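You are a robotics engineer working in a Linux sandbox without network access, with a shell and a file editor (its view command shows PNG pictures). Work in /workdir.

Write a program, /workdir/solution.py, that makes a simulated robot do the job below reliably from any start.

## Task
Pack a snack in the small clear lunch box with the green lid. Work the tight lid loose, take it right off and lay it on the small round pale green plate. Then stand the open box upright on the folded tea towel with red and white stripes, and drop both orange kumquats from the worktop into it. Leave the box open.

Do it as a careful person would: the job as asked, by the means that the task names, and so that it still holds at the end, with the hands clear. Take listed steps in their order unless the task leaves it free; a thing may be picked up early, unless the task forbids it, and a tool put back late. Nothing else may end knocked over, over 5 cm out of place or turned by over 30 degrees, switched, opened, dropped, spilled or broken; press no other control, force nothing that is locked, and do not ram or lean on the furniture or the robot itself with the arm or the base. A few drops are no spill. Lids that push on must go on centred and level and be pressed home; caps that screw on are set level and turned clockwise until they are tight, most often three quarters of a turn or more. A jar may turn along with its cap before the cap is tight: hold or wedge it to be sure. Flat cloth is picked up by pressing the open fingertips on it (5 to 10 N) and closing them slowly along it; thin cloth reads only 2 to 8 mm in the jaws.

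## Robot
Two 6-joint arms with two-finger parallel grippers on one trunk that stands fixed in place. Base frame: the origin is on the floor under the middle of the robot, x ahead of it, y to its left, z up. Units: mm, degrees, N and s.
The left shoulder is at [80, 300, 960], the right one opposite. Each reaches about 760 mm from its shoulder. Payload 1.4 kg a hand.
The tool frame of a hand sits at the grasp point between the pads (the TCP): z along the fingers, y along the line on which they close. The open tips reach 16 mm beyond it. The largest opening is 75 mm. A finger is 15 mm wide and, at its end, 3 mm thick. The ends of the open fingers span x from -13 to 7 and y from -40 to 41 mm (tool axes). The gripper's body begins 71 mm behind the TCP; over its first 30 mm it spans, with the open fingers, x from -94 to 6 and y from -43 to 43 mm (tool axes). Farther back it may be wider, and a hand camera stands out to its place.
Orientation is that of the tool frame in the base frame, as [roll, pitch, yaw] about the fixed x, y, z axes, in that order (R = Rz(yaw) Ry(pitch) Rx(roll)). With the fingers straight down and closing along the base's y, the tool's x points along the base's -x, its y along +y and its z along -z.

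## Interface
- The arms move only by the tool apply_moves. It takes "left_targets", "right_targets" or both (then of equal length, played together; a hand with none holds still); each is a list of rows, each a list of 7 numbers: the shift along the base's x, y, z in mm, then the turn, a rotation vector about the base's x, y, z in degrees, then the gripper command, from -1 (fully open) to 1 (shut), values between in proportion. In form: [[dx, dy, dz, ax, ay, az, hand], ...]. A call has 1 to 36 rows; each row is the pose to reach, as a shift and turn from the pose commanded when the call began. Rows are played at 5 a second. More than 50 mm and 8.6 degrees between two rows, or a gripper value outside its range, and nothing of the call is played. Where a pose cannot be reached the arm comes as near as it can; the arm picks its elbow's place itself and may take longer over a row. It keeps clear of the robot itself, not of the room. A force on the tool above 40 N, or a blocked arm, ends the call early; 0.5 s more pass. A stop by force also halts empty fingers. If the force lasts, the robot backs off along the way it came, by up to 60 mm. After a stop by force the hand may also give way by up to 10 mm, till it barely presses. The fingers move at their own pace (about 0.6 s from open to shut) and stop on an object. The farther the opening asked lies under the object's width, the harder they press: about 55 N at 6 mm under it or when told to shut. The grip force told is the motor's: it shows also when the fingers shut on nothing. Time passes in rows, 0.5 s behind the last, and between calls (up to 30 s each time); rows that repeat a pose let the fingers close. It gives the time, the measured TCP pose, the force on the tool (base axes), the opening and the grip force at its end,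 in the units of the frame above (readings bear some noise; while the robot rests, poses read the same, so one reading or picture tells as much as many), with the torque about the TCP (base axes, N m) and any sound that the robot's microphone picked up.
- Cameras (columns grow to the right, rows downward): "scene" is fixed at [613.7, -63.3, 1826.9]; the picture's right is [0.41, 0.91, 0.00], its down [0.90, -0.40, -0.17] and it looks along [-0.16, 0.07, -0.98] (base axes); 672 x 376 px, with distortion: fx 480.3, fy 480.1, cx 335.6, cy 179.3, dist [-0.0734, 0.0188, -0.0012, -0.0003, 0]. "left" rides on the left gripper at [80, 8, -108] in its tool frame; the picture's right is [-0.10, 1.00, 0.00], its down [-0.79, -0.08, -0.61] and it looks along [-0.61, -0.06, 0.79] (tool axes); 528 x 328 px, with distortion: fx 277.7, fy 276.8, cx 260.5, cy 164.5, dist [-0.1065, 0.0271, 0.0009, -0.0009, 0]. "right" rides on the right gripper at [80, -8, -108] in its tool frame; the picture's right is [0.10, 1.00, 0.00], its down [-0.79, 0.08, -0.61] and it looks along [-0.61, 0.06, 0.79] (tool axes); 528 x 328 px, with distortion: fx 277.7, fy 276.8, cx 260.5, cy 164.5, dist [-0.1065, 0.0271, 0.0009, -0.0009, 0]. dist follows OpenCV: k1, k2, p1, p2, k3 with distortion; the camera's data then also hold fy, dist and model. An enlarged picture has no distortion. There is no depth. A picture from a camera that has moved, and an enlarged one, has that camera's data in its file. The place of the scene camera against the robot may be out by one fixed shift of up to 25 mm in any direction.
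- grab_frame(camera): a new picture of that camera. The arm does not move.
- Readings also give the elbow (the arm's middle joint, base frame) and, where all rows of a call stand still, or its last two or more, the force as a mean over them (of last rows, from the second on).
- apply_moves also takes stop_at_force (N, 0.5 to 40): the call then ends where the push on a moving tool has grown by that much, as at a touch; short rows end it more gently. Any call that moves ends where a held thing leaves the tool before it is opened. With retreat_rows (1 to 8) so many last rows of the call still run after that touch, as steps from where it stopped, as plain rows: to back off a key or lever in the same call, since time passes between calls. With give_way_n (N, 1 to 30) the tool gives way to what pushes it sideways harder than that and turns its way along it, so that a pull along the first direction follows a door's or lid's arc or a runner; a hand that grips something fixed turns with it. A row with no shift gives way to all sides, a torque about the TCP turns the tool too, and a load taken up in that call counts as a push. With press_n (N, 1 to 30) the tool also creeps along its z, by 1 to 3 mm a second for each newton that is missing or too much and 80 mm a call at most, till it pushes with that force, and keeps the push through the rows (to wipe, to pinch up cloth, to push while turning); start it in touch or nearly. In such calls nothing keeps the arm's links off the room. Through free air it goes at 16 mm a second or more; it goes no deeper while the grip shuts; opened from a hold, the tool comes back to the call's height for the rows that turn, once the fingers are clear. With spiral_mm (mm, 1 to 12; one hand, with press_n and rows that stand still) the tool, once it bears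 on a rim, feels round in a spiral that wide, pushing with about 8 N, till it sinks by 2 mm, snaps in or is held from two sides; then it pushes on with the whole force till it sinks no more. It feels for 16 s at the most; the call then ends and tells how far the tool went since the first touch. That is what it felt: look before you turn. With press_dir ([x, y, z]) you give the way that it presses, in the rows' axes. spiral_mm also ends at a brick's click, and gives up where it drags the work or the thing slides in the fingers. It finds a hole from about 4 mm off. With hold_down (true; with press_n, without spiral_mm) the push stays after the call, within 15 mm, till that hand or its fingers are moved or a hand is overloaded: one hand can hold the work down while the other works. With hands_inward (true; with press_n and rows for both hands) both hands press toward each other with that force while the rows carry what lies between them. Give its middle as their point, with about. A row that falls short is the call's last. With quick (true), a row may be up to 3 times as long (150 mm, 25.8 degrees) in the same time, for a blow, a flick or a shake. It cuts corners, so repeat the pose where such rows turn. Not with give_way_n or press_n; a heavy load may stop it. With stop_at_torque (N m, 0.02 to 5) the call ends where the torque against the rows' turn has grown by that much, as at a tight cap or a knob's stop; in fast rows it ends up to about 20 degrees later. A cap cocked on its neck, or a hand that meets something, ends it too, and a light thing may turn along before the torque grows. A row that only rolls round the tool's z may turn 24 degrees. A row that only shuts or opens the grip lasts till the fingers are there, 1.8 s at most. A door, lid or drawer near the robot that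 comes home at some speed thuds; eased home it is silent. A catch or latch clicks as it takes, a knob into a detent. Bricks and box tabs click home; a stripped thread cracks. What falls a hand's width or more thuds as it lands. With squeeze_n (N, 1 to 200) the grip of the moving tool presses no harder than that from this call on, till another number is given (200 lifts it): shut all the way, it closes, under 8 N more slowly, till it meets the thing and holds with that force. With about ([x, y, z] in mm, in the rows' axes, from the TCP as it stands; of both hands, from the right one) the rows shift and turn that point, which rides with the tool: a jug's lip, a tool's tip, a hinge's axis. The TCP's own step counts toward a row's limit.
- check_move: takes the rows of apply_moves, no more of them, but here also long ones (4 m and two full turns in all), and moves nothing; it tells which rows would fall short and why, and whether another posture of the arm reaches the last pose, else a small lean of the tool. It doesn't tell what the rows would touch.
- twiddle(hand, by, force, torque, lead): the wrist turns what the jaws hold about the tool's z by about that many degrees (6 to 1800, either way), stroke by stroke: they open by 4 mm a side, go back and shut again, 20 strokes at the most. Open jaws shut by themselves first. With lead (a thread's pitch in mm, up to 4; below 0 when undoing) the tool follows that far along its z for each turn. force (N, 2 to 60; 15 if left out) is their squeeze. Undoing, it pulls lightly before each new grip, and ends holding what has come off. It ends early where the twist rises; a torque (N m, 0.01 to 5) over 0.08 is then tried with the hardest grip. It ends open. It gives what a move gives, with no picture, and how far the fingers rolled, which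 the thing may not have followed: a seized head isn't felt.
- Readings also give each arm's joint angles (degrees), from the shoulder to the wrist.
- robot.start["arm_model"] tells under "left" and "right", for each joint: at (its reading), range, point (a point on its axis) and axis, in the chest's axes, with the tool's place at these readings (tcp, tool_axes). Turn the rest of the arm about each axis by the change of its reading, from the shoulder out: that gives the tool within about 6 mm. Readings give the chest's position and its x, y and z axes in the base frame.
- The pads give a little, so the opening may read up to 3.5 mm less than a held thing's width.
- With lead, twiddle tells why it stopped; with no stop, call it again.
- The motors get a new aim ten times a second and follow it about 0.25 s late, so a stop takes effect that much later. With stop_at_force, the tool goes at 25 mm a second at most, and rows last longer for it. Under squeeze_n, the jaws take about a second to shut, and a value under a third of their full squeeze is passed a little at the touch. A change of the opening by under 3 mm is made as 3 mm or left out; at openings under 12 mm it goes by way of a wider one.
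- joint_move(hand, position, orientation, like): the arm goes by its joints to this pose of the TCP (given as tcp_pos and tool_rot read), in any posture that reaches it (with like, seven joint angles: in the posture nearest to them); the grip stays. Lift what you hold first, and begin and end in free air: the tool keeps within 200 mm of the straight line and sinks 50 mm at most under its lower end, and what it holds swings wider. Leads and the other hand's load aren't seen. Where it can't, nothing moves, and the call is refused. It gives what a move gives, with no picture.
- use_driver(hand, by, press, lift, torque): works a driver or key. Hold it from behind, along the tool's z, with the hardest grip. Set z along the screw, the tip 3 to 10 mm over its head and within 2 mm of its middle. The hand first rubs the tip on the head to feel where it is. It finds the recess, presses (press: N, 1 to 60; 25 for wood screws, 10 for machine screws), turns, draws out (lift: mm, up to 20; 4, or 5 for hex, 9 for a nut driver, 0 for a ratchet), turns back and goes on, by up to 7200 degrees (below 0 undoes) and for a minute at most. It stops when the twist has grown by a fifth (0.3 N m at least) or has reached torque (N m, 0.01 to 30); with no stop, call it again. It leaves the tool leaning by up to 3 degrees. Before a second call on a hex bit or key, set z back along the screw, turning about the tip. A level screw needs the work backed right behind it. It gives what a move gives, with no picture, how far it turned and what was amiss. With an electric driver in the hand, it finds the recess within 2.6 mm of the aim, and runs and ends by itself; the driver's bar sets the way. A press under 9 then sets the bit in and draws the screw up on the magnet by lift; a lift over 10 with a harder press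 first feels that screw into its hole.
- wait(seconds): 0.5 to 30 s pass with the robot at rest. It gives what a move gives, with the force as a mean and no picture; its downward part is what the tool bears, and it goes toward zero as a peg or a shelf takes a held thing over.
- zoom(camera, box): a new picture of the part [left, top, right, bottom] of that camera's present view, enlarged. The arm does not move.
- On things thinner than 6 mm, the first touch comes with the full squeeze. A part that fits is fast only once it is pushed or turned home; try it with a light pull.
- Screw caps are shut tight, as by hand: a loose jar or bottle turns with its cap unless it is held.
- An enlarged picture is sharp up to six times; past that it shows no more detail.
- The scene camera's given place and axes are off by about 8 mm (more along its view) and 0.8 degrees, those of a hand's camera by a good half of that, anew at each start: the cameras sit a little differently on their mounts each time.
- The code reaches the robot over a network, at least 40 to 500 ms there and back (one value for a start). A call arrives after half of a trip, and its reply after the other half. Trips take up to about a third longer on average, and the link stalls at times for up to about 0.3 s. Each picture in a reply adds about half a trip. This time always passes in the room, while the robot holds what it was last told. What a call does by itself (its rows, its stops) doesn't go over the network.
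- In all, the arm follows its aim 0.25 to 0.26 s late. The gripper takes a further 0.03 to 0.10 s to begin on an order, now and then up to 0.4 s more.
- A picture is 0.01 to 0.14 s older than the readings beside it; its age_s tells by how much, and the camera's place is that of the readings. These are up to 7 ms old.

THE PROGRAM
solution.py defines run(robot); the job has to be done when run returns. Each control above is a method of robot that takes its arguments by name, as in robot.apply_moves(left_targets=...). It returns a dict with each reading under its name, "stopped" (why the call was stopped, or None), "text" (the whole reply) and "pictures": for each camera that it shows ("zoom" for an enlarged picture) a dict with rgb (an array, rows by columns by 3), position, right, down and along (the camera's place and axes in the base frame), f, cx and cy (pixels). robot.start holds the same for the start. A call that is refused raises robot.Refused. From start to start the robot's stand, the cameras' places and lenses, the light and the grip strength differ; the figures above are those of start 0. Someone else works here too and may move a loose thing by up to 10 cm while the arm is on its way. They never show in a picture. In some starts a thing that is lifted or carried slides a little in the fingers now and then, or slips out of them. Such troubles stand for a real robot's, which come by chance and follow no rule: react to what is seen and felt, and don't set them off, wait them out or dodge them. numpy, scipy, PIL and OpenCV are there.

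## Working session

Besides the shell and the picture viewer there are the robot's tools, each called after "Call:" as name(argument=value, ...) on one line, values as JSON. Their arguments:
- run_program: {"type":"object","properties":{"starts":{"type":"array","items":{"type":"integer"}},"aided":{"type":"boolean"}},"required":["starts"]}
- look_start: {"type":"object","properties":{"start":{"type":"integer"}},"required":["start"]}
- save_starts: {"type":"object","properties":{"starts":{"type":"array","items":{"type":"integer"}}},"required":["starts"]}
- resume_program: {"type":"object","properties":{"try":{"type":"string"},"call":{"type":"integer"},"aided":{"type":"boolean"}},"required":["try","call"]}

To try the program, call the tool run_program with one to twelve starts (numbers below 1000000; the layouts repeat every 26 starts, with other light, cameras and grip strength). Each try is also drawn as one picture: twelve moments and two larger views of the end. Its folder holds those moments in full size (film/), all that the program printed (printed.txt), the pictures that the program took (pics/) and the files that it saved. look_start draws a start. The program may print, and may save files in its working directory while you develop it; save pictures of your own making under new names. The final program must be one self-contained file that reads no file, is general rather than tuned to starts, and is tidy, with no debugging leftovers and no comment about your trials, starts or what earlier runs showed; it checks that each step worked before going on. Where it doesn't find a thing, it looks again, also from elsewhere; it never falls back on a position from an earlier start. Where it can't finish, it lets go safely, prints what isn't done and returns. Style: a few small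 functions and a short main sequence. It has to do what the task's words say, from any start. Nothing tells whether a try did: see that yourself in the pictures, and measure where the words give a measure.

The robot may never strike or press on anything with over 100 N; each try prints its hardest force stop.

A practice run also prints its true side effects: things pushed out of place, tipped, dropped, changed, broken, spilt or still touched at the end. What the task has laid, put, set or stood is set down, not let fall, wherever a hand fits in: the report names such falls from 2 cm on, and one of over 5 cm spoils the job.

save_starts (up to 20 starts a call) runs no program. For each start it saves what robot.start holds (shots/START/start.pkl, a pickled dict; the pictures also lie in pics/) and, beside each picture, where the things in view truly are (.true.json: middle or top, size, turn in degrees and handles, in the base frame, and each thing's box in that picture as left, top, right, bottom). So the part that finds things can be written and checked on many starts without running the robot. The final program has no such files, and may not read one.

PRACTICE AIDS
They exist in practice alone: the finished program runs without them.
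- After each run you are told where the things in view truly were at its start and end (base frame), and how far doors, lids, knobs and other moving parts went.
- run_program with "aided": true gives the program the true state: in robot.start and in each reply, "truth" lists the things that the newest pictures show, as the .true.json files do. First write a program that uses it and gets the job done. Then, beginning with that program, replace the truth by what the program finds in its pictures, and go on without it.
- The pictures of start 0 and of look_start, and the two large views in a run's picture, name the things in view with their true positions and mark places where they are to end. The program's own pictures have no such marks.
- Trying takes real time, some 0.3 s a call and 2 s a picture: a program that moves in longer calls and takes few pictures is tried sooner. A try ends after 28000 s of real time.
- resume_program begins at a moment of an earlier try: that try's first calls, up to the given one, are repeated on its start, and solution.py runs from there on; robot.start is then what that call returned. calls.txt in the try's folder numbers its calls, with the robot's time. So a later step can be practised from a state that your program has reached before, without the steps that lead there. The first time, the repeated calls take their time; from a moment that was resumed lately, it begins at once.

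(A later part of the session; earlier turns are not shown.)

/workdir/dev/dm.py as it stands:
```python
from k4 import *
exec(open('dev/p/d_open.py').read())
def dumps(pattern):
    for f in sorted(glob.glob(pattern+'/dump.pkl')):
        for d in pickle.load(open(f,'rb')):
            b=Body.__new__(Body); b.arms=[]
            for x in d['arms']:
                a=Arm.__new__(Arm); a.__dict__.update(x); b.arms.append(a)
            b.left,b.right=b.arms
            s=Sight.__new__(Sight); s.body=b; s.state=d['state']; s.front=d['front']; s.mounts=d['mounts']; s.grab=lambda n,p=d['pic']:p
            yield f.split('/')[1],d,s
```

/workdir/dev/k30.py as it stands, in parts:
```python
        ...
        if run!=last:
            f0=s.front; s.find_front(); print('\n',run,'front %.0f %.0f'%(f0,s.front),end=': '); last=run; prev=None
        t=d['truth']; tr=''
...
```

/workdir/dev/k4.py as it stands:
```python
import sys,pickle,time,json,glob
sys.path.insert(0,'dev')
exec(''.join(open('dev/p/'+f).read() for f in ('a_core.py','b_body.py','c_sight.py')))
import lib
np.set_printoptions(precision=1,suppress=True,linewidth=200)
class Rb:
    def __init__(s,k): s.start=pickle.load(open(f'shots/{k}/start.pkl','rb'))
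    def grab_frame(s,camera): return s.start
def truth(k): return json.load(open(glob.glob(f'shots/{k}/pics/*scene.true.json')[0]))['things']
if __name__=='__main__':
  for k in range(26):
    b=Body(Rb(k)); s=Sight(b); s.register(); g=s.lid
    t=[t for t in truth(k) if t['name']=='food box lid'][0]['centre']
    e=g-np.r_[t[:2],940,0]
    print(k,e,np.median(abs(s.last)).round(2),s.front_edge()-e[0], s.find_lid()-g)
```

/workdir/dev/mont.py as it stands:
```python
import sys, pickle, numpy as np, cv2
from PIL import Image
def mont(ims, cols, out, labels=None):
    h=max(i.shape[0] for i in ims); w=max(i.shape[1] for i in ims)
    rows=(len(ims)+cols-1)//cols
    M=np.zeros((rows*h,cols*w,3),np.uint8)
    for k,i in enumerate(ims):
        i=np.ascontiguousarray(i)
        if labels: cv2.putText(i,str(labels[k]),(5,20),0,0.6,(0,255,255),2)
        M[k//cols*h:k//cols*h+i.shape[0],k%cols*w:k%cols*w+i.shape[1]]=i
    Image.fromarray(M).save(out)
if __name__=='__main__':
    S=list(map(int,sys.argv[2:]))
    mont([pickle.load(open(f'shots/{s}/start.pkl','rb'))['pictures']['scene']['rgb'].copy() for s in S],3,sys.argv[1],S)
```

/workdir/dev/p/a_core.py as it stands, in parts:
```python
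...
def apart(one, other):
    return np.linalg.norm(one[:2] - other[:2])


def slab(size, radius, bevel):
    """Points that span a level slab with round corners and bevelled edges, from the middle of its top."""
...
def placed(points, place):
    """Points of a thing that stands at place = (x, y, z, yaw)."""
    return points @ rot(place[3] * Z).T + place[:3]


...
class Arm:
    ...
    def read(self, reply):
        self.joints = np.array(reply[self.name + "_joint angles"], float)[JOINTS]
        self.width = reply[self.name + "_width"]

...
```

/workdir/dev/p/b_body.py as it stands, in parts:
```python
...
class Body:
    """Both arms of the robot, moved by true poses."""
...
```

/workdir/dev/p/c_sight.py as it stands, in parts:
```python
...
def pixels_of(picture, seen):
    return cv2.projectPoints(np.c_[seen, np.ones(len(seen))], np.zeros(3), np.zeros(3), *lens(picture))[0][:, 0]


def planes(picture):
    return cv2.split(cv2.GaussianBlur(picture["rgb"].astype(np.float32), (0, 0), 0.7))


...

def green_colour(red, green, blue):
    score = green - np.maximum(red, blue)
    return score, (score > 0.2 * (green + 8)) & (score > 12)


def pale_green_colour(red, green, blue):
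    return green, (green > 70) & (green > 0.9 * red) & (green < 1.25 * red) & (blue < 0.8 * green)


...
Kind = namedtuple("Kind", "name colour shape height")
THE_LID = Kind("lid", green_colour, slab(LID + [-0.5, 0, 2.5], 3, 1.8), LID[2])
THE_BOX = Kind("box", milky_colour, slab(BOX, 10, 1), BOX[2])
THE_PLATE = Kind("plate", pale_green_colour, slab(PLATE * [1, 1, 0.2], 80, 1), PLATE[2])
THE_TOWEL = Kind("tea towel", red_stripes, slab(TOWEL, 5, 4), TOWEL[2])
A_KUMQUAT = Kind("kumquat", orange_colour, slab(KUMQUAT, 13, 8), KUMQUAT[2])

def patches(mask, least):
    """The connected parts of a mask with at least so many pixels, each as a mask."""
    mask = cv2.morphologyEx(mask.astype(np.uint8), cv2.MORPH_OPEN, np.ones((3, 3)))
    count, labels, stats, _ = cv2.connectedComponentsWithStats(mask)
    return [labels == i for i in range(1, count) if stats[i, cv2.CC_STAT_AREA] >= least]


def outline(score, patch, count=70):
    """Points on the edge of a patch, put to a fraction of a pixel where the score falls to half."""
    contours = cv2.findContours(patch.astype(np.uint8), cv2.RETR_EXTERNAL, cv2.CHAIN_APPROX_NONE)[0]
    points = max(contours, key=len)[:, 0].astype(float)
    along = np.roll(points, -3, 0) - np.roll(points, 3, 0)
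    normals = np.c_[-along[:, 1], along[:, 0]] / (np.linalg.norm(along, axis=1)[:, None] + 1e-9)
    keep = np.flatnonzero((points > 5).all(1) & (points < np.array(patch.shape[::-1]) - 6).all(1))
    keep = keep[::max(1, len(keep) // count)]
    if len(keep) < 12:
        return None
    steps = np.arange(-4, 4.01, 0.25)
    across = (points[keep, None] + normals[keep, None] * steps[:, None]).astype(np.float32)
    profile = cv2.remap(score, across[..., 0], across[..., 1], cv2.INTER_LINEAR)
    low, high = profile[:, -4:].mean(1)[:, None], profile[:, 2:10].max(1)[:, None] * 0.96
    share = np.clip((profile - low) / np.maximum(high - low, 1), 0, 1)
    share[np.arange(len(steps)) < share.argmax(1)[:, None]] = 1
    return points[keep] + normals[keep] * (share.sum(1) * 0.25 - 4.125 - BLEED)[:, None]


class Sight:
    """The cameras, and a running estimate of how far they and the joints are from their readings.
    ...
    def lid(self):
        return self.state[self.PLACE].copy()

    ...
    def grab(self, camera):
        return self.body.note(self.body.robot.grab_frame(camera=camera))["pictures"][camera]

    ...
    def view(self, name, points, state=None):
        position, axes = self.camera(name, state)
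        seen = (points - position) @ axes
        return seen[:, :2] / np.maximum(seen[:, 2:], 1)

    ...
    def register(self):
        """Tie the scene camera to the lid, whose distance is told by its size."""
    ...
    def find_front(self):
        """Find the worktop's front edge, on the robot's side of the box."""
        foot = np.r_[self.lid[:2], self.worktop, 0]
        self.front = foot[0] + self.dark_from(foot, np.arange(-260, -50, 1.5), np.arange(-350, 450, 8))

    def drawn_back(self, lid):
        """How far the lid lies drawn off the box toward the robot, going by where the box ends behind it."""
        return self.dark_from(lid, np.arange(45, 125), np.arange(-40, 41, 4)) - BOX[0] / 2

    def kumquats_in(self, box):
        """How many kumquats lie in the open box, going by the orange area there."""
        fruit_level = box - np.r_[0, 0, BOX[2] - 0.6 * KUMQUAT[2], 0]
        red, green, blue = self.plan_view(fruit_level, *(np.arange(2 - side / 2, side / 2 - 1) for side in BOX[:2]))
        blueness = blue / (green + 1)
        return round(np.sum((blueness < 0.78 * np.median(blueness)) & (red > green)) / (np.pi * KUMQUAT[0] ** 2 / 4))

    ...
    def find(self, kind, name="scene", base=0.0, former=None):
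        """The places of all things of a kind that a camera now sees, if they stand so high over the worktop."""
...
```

```bash
cd /workdir; cat > dev/k35.py <<'E'
from k4 import *
from mont import mont
from PIL import Image
import sys
ims=[]
for f in sys.argv[1:]:
    a=np.array(Image.open(f).convert('RGB')); sc,m=green_colour(*planes({'rgb':a}))
    b=a.copy(); cs=cv2.findContours(m.astype(np.uint8),cv2.RETR_LIST,cv2.CHAIN_APPROX_NONE)[0]; cv2.drawContours(b,cs,-1,(255,0,255),1)
    if m.any(): print(f,np.median(a[m],0),np.percentile(sc[m]/(planes({'rgb':a})[1][m]+8),[10,50,90]).round(2).tolist())
    ims.append(cv2.resize(b,None,fx=0.8,fy=0.8,interpolation=cv2.INTER_AREA))
mont(ims,3,'dev/v.png',[f.split('/')[1][4:]+' '+f.split('/')[-1][:-4] for f in sys.argv[1:]])
E
ls runs/042_start45/pics | grep right.png | tr '\n' ' '; p=runs/042_start49/pics; python3 dev/k35.py $p/019_right.png $p/022_right.png $p/024_right.png $p/027_right.png $p/008_left.png $(ls runs/042_start45/pics/*right.png | sed -n 7p)
```

```text
000_right.png 017_right.png 019_right.png 022_right.png 024_right.png 027_right.png 036_right.png 067_right.png 104_right.png 124_right.png 143_right.png 163_right.png runs/042_start49/pics/019_right.png [ 84. 110.  56.] [0.2, 0.22, 0.31]
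runs/042_start49/pics/022_right.png [35. 53. 20.] [0.23, 0.28, 0.31]
runs/042_start49/pics/024_right.png [46. 65. 28.] [0.2, 0.25, 0.31]
runs/042_start49/pics/027_right.png [71. 95. 48.] [0.21, 0.23, 0.28]
runs/042_start49/pics/008_left.png [ 85. 118.  61.] [0.21, 0.24, 0.34]
runs/042_start45/pics/036_right.png [71. 94. 55.] [0.2, 0.23, 0.34]
```

View /workdir/dev/v.png

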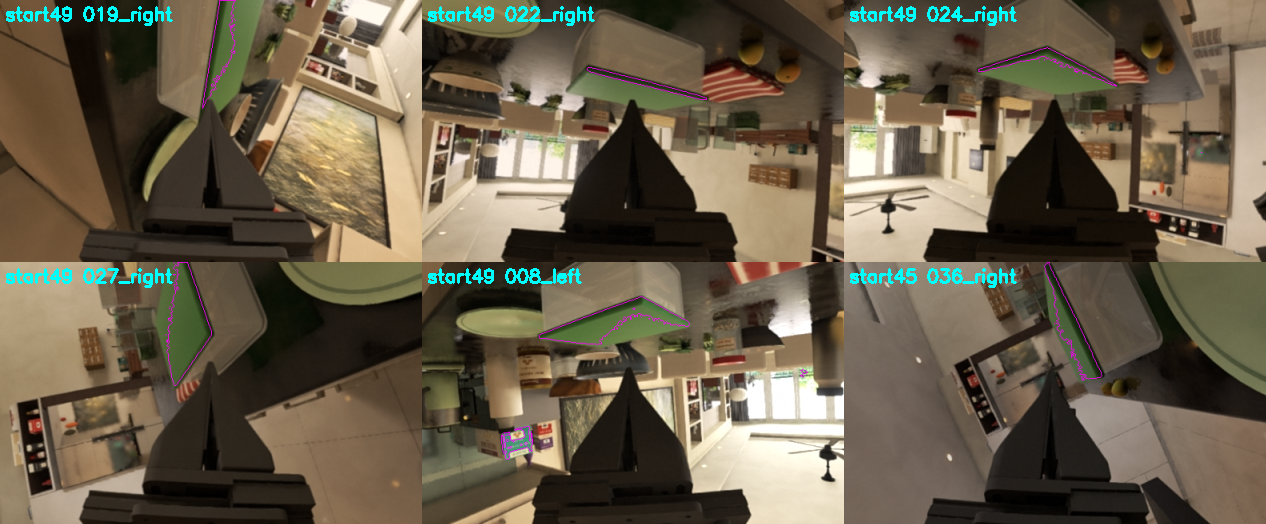

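```bash
cd /workdir; cat dev/k4.py | head -20; cat > dev/k36.py <<'E'
from k4 import *
from mont import mont
from PIL import Image
import sys
def solid(patch):
    pts=np.argwhere(patch).astype(np.int32); return patch.sum()/max(1,cv2.contourArea(cv2.convexHull(pts)))
SH=(0.24,0.2,0.16,0.12,0.08,0.05)
for r in sorted(glob.glob('runs/04[2]_start*')+glob.glob('runs/03[48]_start*')):
    for cam in ('left','right'):
        fs=[f for f in sorted(glob.glob(r+'/pics/*_%s.png'%cam)) if '000_' not in f][:4]
        rows=[]
        for f in fs:
            a=np.array(Image.open(f).convert('RGB')); R,G,B=planes({'rgb':a}); sc=G-np.maximum(R,B)
            ps=patches((sc>0.2*(G+8))&(sc>12),100)
            if not ps: rows.append('none'); continue
            seed=max(ps,key=lambda p:sc[p].sum())
            A=[];S=[]
            for t in SH:
                g=[p for p in patches((sc>t*(G+8))&(sc>60*t),30) if (p&seed).any()]
                g=max(g,key=np.sum) if g else seed*0
                A.append(g.sum());S.append(solid(g) if g.any() else 0)
            k=int(np.argmax([a*(1-3*(1/max(s,.01)-1)) for a,s in zip(A,S)]))
            rows.append('%d/%d/%d/%d s%.2f'%(*[100*A[i]/A[3] for i in (1,2,4,5)],S[3]))
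        print(r[5:],cam[0],' | '.join(rows))
E
python3 dev/k36.py
```

```text
import sys,pickle,time,json,glob
sys.path.insert(0,'dev')
exec(''.join(open('dev/p/'+f).read() for f in ('a_core.py','b_body.py','c_sight.py')))
import lib
np.set_printoptions(precision=1,suppress=True,linewidth=200)
class Rb:
    def __init__(s,k): s.start=pickle.load(open(f'shots/{k}/start.pkl','rb'))
    def grab_frame(s,camera): return s.start
def truth(k): return json.load(open(glob.glob(f'shots/{k}/pics/*scene.true.json')[0]))['things']
if __name__=='__main__':
  for k in range(26):
    b=Body(Rb(k)); s=Sight(b); s.register(); g=s.lid
    t=[t for t in truth(k) if t['name']=='food box lid'][0]['centre']
    e=g-np.r_[t[:2],940,0]
    print(k,e,np.median(abs(s.last)).round(2),s.front_edge()-e[0], s.find_lid()-g)
034_start26 l 96/98/101/102 s1.00 | 96/98/101/102 s0.99 | 96/98/101/103 s0.99 | 97/98/101/102 s1.00
034_start26 r 97/98/101/102 s1.00 | 96/98/101/103 s1.00 | 96/98/101/103 s1.00 | 96/98/101/102 s0.99
034_start32 l 98/99/100/101 s1.00 | 96/98/101/102 s1.00 | 96/98/101/102 s1.00 | 97/98/101/102 s1.00
034_start32 r 97/98/100/101 s1.01 | 97/98/101/102 s1.00 | 97/98/101/102 s1.00 | 97/98/101/101 s0.99
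034_start33 l 94/97/101/103 s0.99 | 95/97/102/103 s1.00 | 96/98/101/104 s1.00 | 97/98/101/103 s1.00
034_start33 r 96/98/101/103 s1.00 | 94/97/102/103 s1.00 | 94/97/102/104 s0.99 | 96/98/101/102 s0.99
034_start34 l 97/98/100/101 s1.00 | 96/98/101/103 s1.00 | 96/98/101/103 s1.00 | 97/98/101/102 s1.00
034_start34 r 96/98/101/102 s1.01 | 95/98/101/102 s1.00 | 95/98/101/102 s1.00 | 97/98/101/101 s0.99
034_start35 l 97/98/101/101 s1.00 | 95/98/102/103 s1.00 | 96/98/101/103 s0.99 | 97/98/101/103 s1.00
034_start35 r 97/98/101/102 s1.00 | 96/98/101/103 s0.99 | 95/97/101/103 s1.00 | 97/98/101/102 s0.99
034_start36 l 97/98/100/101 s0.99 | 96/98/101/103 s1.00 | 96/98/101/103 s0.99 | 96/98/101/102 s0.99
034_start36 r 97/98/101/102 s0.99 | 96/98/101/102 s1.00 | 95/98/101/103 s1.00 | 97/98/101/102 s0.99
034_start37 l 97/99/101/102 s0.99 | 96/98/101/102 s1.00 | 97/98/101/103 s1.00 | 97/98/101/102 s0.99
034_start37 r 98/99/101/113 s1.01 | 96/97/101/103 s1.00 | 96/98/101/103 s1.00 | 97/98/101/102 s0.99
034_start38 l 95/98/101/103 s0.99 | 93/96/120/174 s0.99 | 95/97/121/148 s0.99 | 95/97/104/108 s0.99
034_start38 r 97/98/101/102 s1.01 | 76/93/103/105 s1.00 | 94/97/102/103 s1.00 | 96/98/101/102 s0.99
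038_start35 l 97/98/101/102 s1.00 | 95/97/101/103 s1.00 | 96/98/101/103 s0.99 | 97/98/101/103 s1.00
038_start35 r 97/98/101/102 s1.00 | 95/98/101/102 s1.00 | 95/98/101/103 s1.00 | 97/98/101/102 s0.99
038_start38 l 96/98/101/103 s1.00 | 93/96/119/174 s0.99 | 95/97/122/144 s0.99 | 95/97/104/108 s0.99
038_start38 r 97/98/101/102 s1.00 | 71/91/103/106 s1.00 | 94/97/102/103 s1.00 | 95/98/101/102 s0.99
038_start39 l 97/98/101/101 s1.00 | 93/97/102/104 s0.99 | 95/98/101/103 s1.00 | 96/98/101/102 s1.00
038_start39 r 96/98/101/102 s1.00 | 94/97/102/103 s1.00 | 95/97/101/103 s1.00 | 96/98/101/102 s1.00
038_start40 l 97/99/101/101 s1.00 | 95/98/101/102 s1.00 | 96/98/101/102 s1.00 | 97/98/101/102 s1.00
038_start40 r 96/98/101/102 s1.01 | 89/95/102/104 s0.99 | 94/97/102/104 s1.00 | 96/98/101/102 s0.99
038_start41 l 97/99/101/101 s1.00 | 96/98/101/102 s1.00 | 96/98/101/102 s1.00 | 97/98/101/102 s1.00
038_start41 r 97/98/101/102 s1.01 | 93/97/102/103 s1.00 | 95/97/102/103 s1.00 | 97/98/101/102 s1.00
038_start42 l 97/98/101/102 s1.00 | 95/97/102/103 s0.99 | 96/98/101/103 s1.00 | 97/98/101/102 s1.00
038_start42 r 96/98/101/102 s1.00 | 95/97/102/103 s1.00 | 94/97/102/103 s1.00 | 96/98/101/102 s0.99
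038_start43 l 97/99/100/101 s1.00 | 95/98/101/103 s0.99 | 96/98/101/102 s1.00 | 97/98/101/102 s1.00
038_start43 r 96/98/101/102 s0.98 | 95/97/102/103 s1.00 | 95/97/102/103 s1.00 | 96/98/101/102 s0.99
038_start44 l 98/99/100/101 s1.00 | 96/98/101/102 s1.00 | 97/98/101/102 s1.00 | 97/98/101/102 s1.00
038_start44 r 97/98/101/102 s1.01 | 96/98/101/103 s1.00 | 96/98/101/103 s1.00 | 97/98/101/102 s1.00
042_start45 l 94/97/102/103 s1.00 | 92/97/102/104 s1.00 | 95/97/101/103 s1.00 | 96/98/101/102 s0.99
042_start45 r 89/97/102/103 s1.00 | 57/94/103/105 s1.00 | 90/96/102/104 s1.00 | 95/97/101/103 s0.99
042_start46 l 97/98/101/102 s1.00 | 95/98/101/103 s1.00 | 96/98/101/102 s1.00 | 97/98/101/102 s1.00
042_start46 r 96/98/101/140 s1.00 | 95/97/102/104 s1.00 | 95/97/104/124 s1.00 | 96/98/101/103 s0.99
042_start47 l 98/99/100/101 s1.00 | 95/97/101/103 s0.99 | 96/98/101/102 s1.00 | 97/98/101/102 s1.00
042_start47 r 96/98/101/102 s0.98 | 95/97/101/103 s1.00 | 95/97/101/103 s1.00 | 96/98/101/102 s0.99
042_start48 l 97/98/101/101 s0.99 | 95/98/101/103 s1.00 | 96/98/101/103 s1.00 | 97/98/101/102 s1.00
042_start48 r 97/98/101/102 s1.00 | 89/95/102/104 s1.00 | 96/98/102/121 s1.00 | 97/98/101/124 s1.00
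042_start49 l 64/90/102/104 s0.98 | 66/95/102/104 s0.98 | 93/97/102/103 s1.00 | 95/97/101/103 s0.98
042_start49 r 40/87/103/105 s0.98 | 26/38/122/132 s0.94 | 25/80/104/106 s1.00 | 73/96/102/104 s1.00
042_start50 l 95/98/101/102 s1.00 | 95/97/101/103 s0.99 | 96/98/102/103 s1.00 | 97/98/101/102 s1.00
042_start50 r 96/98/101/102 s1.00 | 95/98/102/103 s1.00 | 96/98/101/103 s1.00 | 97/98/101/102 s0.99
042_start51 l 96/98/101/102 s1.00 | 60/94/103/105 s0.98 | 95/97/102/103 s1.00 | 96/98/101/103 s1.00
042_start51 r 96/98/101/102 s1.00 | 77/91/103/106 s1.00 | 94/97/102/104 s1.00 | 95/98/101/103 s0.99
042_start52 l 97/99/100/101 s1.00 | 96/98/102/103 s1.00 | 96/98/101/102 s1.00 | 97/98/101/102 s1.00
042_start52 r 97/98/101/102 s1.00 | 84/95/102/104 s0.99 | 95/98/102/103 s1.00 | 96/98/101/102 s1.00
042_start53 l 95/98/101/102 s1.00 | 94/97/102/103 s0.99 | 95/98/101/103 s1.00 | 96/98/101/102 s1.00
042_start53 r 96/98/101/102 s0.99 | 88/96/102/104 s1.00 | 94/97/102/103 s0.99 | 95/98/101/102 s1.00
042_start54 l 97/98/101/102 s1.00 | 96/98/102/144 s1.00 | 96/98/101/122 s1.00 | 97/98/101/105 s0.99
042_start54 r 96/98/101/102 s1.00 | 95/97/102/103 s0.99 | 95/97/101/103 s1.00 | 97/98/101/102 s0.99
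042_start55 l 97/99/100/101 s1.00 | 95/98/101/102 s1.00 | 96/98/101/102 s1.00 | 97/98/101/102 s1.00
042_start55 r 97/98/101/102 s1.00 | 96/98/101/103 s0.99 | 96/98/101/102 s1.00 | 97/99/101/102 s1.00
042_start56 l 98/98/101/101 s1.01 | 96/98/101/103 s1.00 | 97/98/101/102 s1.00 | 97/98/101/102 s1.00
042_start56 r 97/98/101/102 s0.99 | 96/98/101/103 s0.99 | 96/98/101/103 s1.00 | 97/98/101/102 s0.99
```

```bash
cd /workdir; ls shots | wc -l; ls shots | sort -n | tr '\n' ' '; du -sh shots runs; df -h . | tail -1; ls dev/*.py | tr '\n' ' '; grep -l "THE_PLATE" dev/k*.py
```

```text
26
0 1 2 3 4 5 6 7 8 9 10 11 12 13 14 15 16 17 18 19 20 21 22 23 24 25 66M	shots
2.7G	runs
/dev/vda        252G  4.2G   77G   6% /
dev/c1.py dev/c2.py dev/c3.py dev/c4.py dev/dm.py dev/e1.py dev/e10.py dev/e2.py dev/e3.py dev/e4.py dev/e5.py dev/e6.py dev/e7.py dev/e8.py dev/e9.py dev/f1.py dev/k1.py dev/k10.py dev/k11.py dev/k12.py dev/k13.py dev/k14.py dev/k15.py dev/k16.py dev/k17.py dev/k18.py dev/k19.py dev/k2.py dev/k20.py dev/k21.py dev/k22.py dev/k23.py dev/k24.py dev/k25.py dev/k26.py dev/k27.py dev/k28.py dev/k29.py dev/k3.py dev/k30.py dev/k31.py dev/k32.py dev/k33.py dev/k34.py dev/k35.py dev/k36.py dev/k4.py dev/k5.py dev/k6.py dev/k7.py dev/k8.py dev/k9.py dev/kin.py dev/lib.py dev/mont.py dev/pics.py dev/rp.py dev/t1.py dev/t10.py dev/t2.py dev/t20.py dev/t21.py dev/t3.py dev/t4.py dev/t5.py dev/t6.py dev/t7.py dev/t8.py dev/t9.py dev/t_dbg.py dev/t_wrap.py dev/vis.py dev/x1.py dev/x2.py dev/x3.py dev/x_common.py dev/k10.py
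```

Call:
save_starts(starts=[1000,1001,1002,1003,1004,1005,1006,1007,1008,1009,1010,1011,1012,1013,1014,1015,1016,1017,1018,1019])

```text
shots/1000: start.pkl, pics/000_scene.true.json, pics/000_right.true.json, pics/000_left.true.json
shots/1001: start.pkl, pics/000_scene.true.json, pics/000_right.true.json, pics/000_left.true.json
shots/1002: start.pkl, pics/000_scene.true.json, pics/000_right.true.json, pics/000_left.true.json
shots/1003: start.pkl, pics/000_scene.true.json, pics/000_right.true.json, pics/000_left.true.json
shots/1004: start.pkl, pics/000_scene.true.json, pics/000_right.true.json, pics/000_left.true.json
shots/1005: start.pkl, pics/000_scene.true.json, pics/000_right.true.json, pics/000_left.true.json
shots/1006: start.pkl, pics/000_scene.true.json, pics/000_right.true.json, pics/000_left.true.json
shots/1007: start.pkl, pics/000_scene.true.json, pics/000_right.true.json, pics/000_left.true.json
shots/1008: start.pkl, pics/000_scene.true.json, pics/000_right.true.json, pics/000_left.true.json
shots/1009: start.pkl, pics/000_scene.true.json, pics/000_right.true.json, pics/000_left.true.json
shots/1010: start.pkl, pics/000_scene.true.json, pics/000_right.true.json, pics/000_left.true.json
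shots/1011: start.pkl, pics/000_scene.true.json, pics/000_right.true.json, pics/000_left.true.json
shots/1012: start.pkl, pics/000_scene.true.json, pics/000_right.true.json, pics/000_left.true.json
shots/1013: start.pkl, pics/000_scene.true.json, pics/000_right.true.json, pics/000_left.true.json
shots/1014: start.pkl, pics/000_scene.true.json, pics/000_right.true.json, pics/000_left.true.json
shots/1015: start.pkl, pics/000_scene.true.json, pics/000_right.true.json, pics/000_left.true.json
shots/1016: start.pkl, pics/000_scene.true.json, pics/000_right.true.json, pics/000_left.true.json
shots/1017: start.pkl, pics/000_scene.true.json, pics/000_right.true.json, pics/000_left.true.json
shots/1018: start.pkl, pics/000_scene.true.json, pics/000_right.true.json, pics/000_left.true.json
shots/1019: start.pkl, pics/000_scene.true.json, pics/000_right.true.json, pics/000_left.true.json
```

Call:
save_starts(starts=[1020,1021,1022,1023,1024,1025,1026,1027,1028,1029,1030,1031,1032,1033,1034,1035,1036,1037,1038,1039])

```text
shots/1020: start.pkl, pics/000_scene.true.json, pics/000_right.true.json, pics/000_left.true.json
shots/1021: start.pkl, pics/000_scene.true.json, pics/000_right.true.json, pics/000_left.true.json
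shots/1022: start.pkl, pics/000_scene.true.json, pics/000_right.true.json, pics/000_left.true.json
shots/1023: start.pkl, pics/000_scene.true.json, pics/000_right.true.json, pics/000_left.true.json
shots/1024: start.pkl, pics/000_scene.true.json, pics/000_right.true.json, pics/000_left.true.json
shots/1025: start.pkl, pics/000_scene.true.json, pics/000_right.true.json, pics/000_left.true.json
shots/1026: start.pkl, pics/000_scene.true.json, pics/000_right.true.json, pics/000_left.true.json
shots/1027: start.pkl, pics/000_scene.true.json, pics/000_right.true.json, pics/000_left.true.json
shots/1028: start.pkl, pics/000_scene.true.json, pics/000_right.true.json, pics/000_left.true.json
shots/1029: start.pkl, pics/000_scene.true.json, pics/000_right.true.json, pics/000_left.true.json
shots/1030: start.pkl, pics/000_scene.true.json, pics/000_right.true.json, pics/000_left.true.json
shots/1031: start.pkl, pics/000_scene.true.json, pics/000_right.true.json, pics/000_left.true.json
shots/1032: start.pkl, pics/000_scene.true.json, pics/000_right.true.json, pics/000_left.true.json
shots/1033: start.pkl, pics/000_scene.true.json, pics/000_right.true.json, pics/000_left.true.json
shots/1034: start.pkl, pics/000_scene.true.json, pics/000_right.true.json, pics/000_left.true.json
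shots/1035: start.pkl, pics/000_scene.true.json, pics/000_right.true.json, pics/000_left.true.json
shots/1036: start.pkl, pics/000_scene.true.json, pics/000_right.true.json, pics/000_left.true.json
shots/1037: start.pkl, pics/000_scene.true.json, pics/000_right.true.json, pics/000_left.true.json
shots/1038: start.pkl, pics/000_scene.true.json, pics/000_right.true.json, pics/000_left.true.json
shots/1039: start.pkl, pics/000_scene.true.json, pics/000_right.true.json, pics/000_left.true.json
```

Call:
save_starts(starts=[1040,1041,1042,1043,1044,1045,1046,1047,1048,1049,1050,1051,1052,1053,1054,1055,1056,1057,1058,1059])

```text
shots/1040: start.pkl, pics/000_scene.true.json, pics/000_right.true.json, pics/000_left.true.json
shots/1041: start.pkl, pics/000_scene.true.json, pics/000_right.true.json, pics/000_left.true.json
shots/1042: start.pkl, pics/000_scene.true.json, pics/000_right.true.json, pics/000_left.true.json
shots/1043: start.pkl, pics/000_scene.true.json, pics/000_right.true.json, pics/000_left.true.json
shots/1044: start.pkl, pics/000_scene.true.json, pics/000_right.true.json, pics/000_left.true.json
shots/1045: start.pkl, pics/000_scene.true.json, pics/000_right.true.json, pics/000_left.true.json
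shots/1046: start.pkl, pics/000_scene.true.json, pics/000_right.true.json, pics/000_left.true.json
shots/1047: start.pkl, pics/000_scene.true.json, pics/000_right.true.json, pics/000_left.true.json
shots/1048: start.pkl, pics/000_scene.true.json, pics/000_right.true.json, pics/000_left.true.json
shots/1049: start.pkl, pics/000_scene.true.json, pics/000_right.true.json, pics/000_left.true.json
shots/1050: start.pkl, pics/000_scene.true.json, pics/000_right.true.json, pics/000_left.true.json
shots/1051: start.pkl, pics/000_scene.true.json, pics/000_right.true.json, pics/000_left.true.json
shots/1052: start.pkl, pics/000_scene.true.json, pics/000_right.true.json, pics/000_left.true.json
shots/1053: start.pkl, pics/000_scene.true.json, pics/000_right.true.json, pics/000_left.true.json
shots/1054: start.pkl, pics/000_scene.true.json, pics/000_right.true.json, pics/000_left.true.json
shots/1055: start.pkl, pics/000_scene.true.json, pics/000_right.true.json, pics/000_left.true.json
shots/1056: start.pkl, pics/000_scene.true.json, pics/000_right.true.json, pics/000_left.true.json
shots/1057: start.pkl, pics/000_scene.true.json, pics/000_right.true.json, pics/000_left.true.json
shots/1058: start.pkl, pics/000_scene.true.json, pics/000_right.true.json, pics/000_left.true.json
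shots/1059: start.pkl, pics/000_scene.true.json, pics/000_right.true.json, pics/000_left.true.json
```

Call:
save_starts(starts=[1060,1061,1062,1063,1064,1065,1066,1067,1068,1069,1070,1071,1072,1073,1074,1075,1076,1077,1078,1079])

```text
shots/1060: start.pkl, pics/000_scene.true.json, pics/000_right.true.json, pics/000_left.true.json
shots/1061: start.pkl, pics/000_scene.true.json, pics/000_right.true.json, pics/000_left.true.json
shots/1062: start.pkl, pics/000_scene.true.json, pics/000_right.true.json, pics/000_left.true.json
shots/1063: start.pkl, pics/000_scene.true.json, pics/000_right.true.json, pics/000_left.true.json
shots/1064: start.pkl, pics/000_scene.true.json, pics/000_right.true.json, pics/000_left.true.json
shots/1065: start.pkl, pics/000_scene.true.json, pics/000_right.true.json, pics/000_left.true.json
shots/1066: start.pkl, pics/000_scene.true.json, pics/000_right.true.json, pics/000_left.true.json
shots/1067: start.pkl, pics/000_scene.true.json, pics/000_right.true.json, pics/000_left.true.json
shots/1068: start.pkl, pics/000_scene.true.json, pics/000_right.true.json, pics/000_left.true.json
shots/1069: start.pkl, pics/000_scene.true.json, pics/000_right.true.json, pics/000_left.true.json
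shots/1070: start.pkl, pics/000_scene.true.json, pics/000_right.true.json, pics/000_left.true.json
shots/1071: start.pkl, pics/000_scene.true.json, pics/000_right.true.json, pics/000_left.true.json
shots/1072: start.pkl, pics/000_scene.true.json, pics/000_right.true.json, pics/000_left.true.json
shots/1073: start.pkl, pics/000_scene.true.json, pics/000_right.true.json, pics/000_left.true.json
shots/1074: start.pkl, pics/000_scene.true.json, pics/000_right.true.json, pics/000_left.true.json
shots/1075: start.pkl, pics/000_scene.true.json, pics/000_right.true.json, pics/000_left.true.json
shots/1076: start.pkl, pics/000_scene.true.json, pics/000_right.true.json, pics/000_left.true.json
shots/1077: start.pkl, pics/000_scene.true.json, pics/000_right.true.json, pics/000_left.true.json
shots/1078: start.pkl, pics/000_scene.true.json, pics/000_right.true.json, pics/000_left.true.json
shots/1079: start.pkl, pics/000_scene.true.json, pics/000_right.true.json, pics/000_left.true.json
```

```bash
cd /workdir; cat dev/k10.py
```

```text
import sys; sys.path.insert(0,'dev')
from k4 import *
_m=Sight.match
LOG=[]
def match(s,*a):
    s.last=None; r=_m(s,*a); LOG.append((r is not None,None if s.last is None else tuple(np.round(s.last,2)))); return r
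Sight.match=match
for k in range(26):
    b=Body(Rb(k)); s=Sight(b); s.register(); T=truth(k)
    t=[t for t in T if t['name']=='food box lid'][0]['centre']; dy=t[1]+130
    e=s.lid[:2]-t[:2]; out=[]
    for kind,trs in ((THE_LID,[(620,-130)]),(THE_PLATE,[(600,-330)]),(THE_TOWEL,[(660,70)]),(A_KUMQUAT,[(530,-30),(529,50)]),(THE_BOX,[(620,-130)])):
        LOG.clear(); t0=time.time(); f=s.find(kind)
        o=[]
        for p in f:
            d=min((p[:2]-e-np.add(x,(0,dy)) for x in trs),key=np.linalg.norm); o.append('(%.1f %.1f%s)'%(*d,' %.0f'%p[3] if kind is THE_TOWEL else ''))
        out.append(kind.name[:3]+' '+''.join(o)+' '+' '.join('%s%.2f/%.2f'%('+-'[not l[0]],*l[1]) for l in LOG if l[1]))
    print(k,'%.0f'%(s.front-e[0]),' | '.join(out))
```

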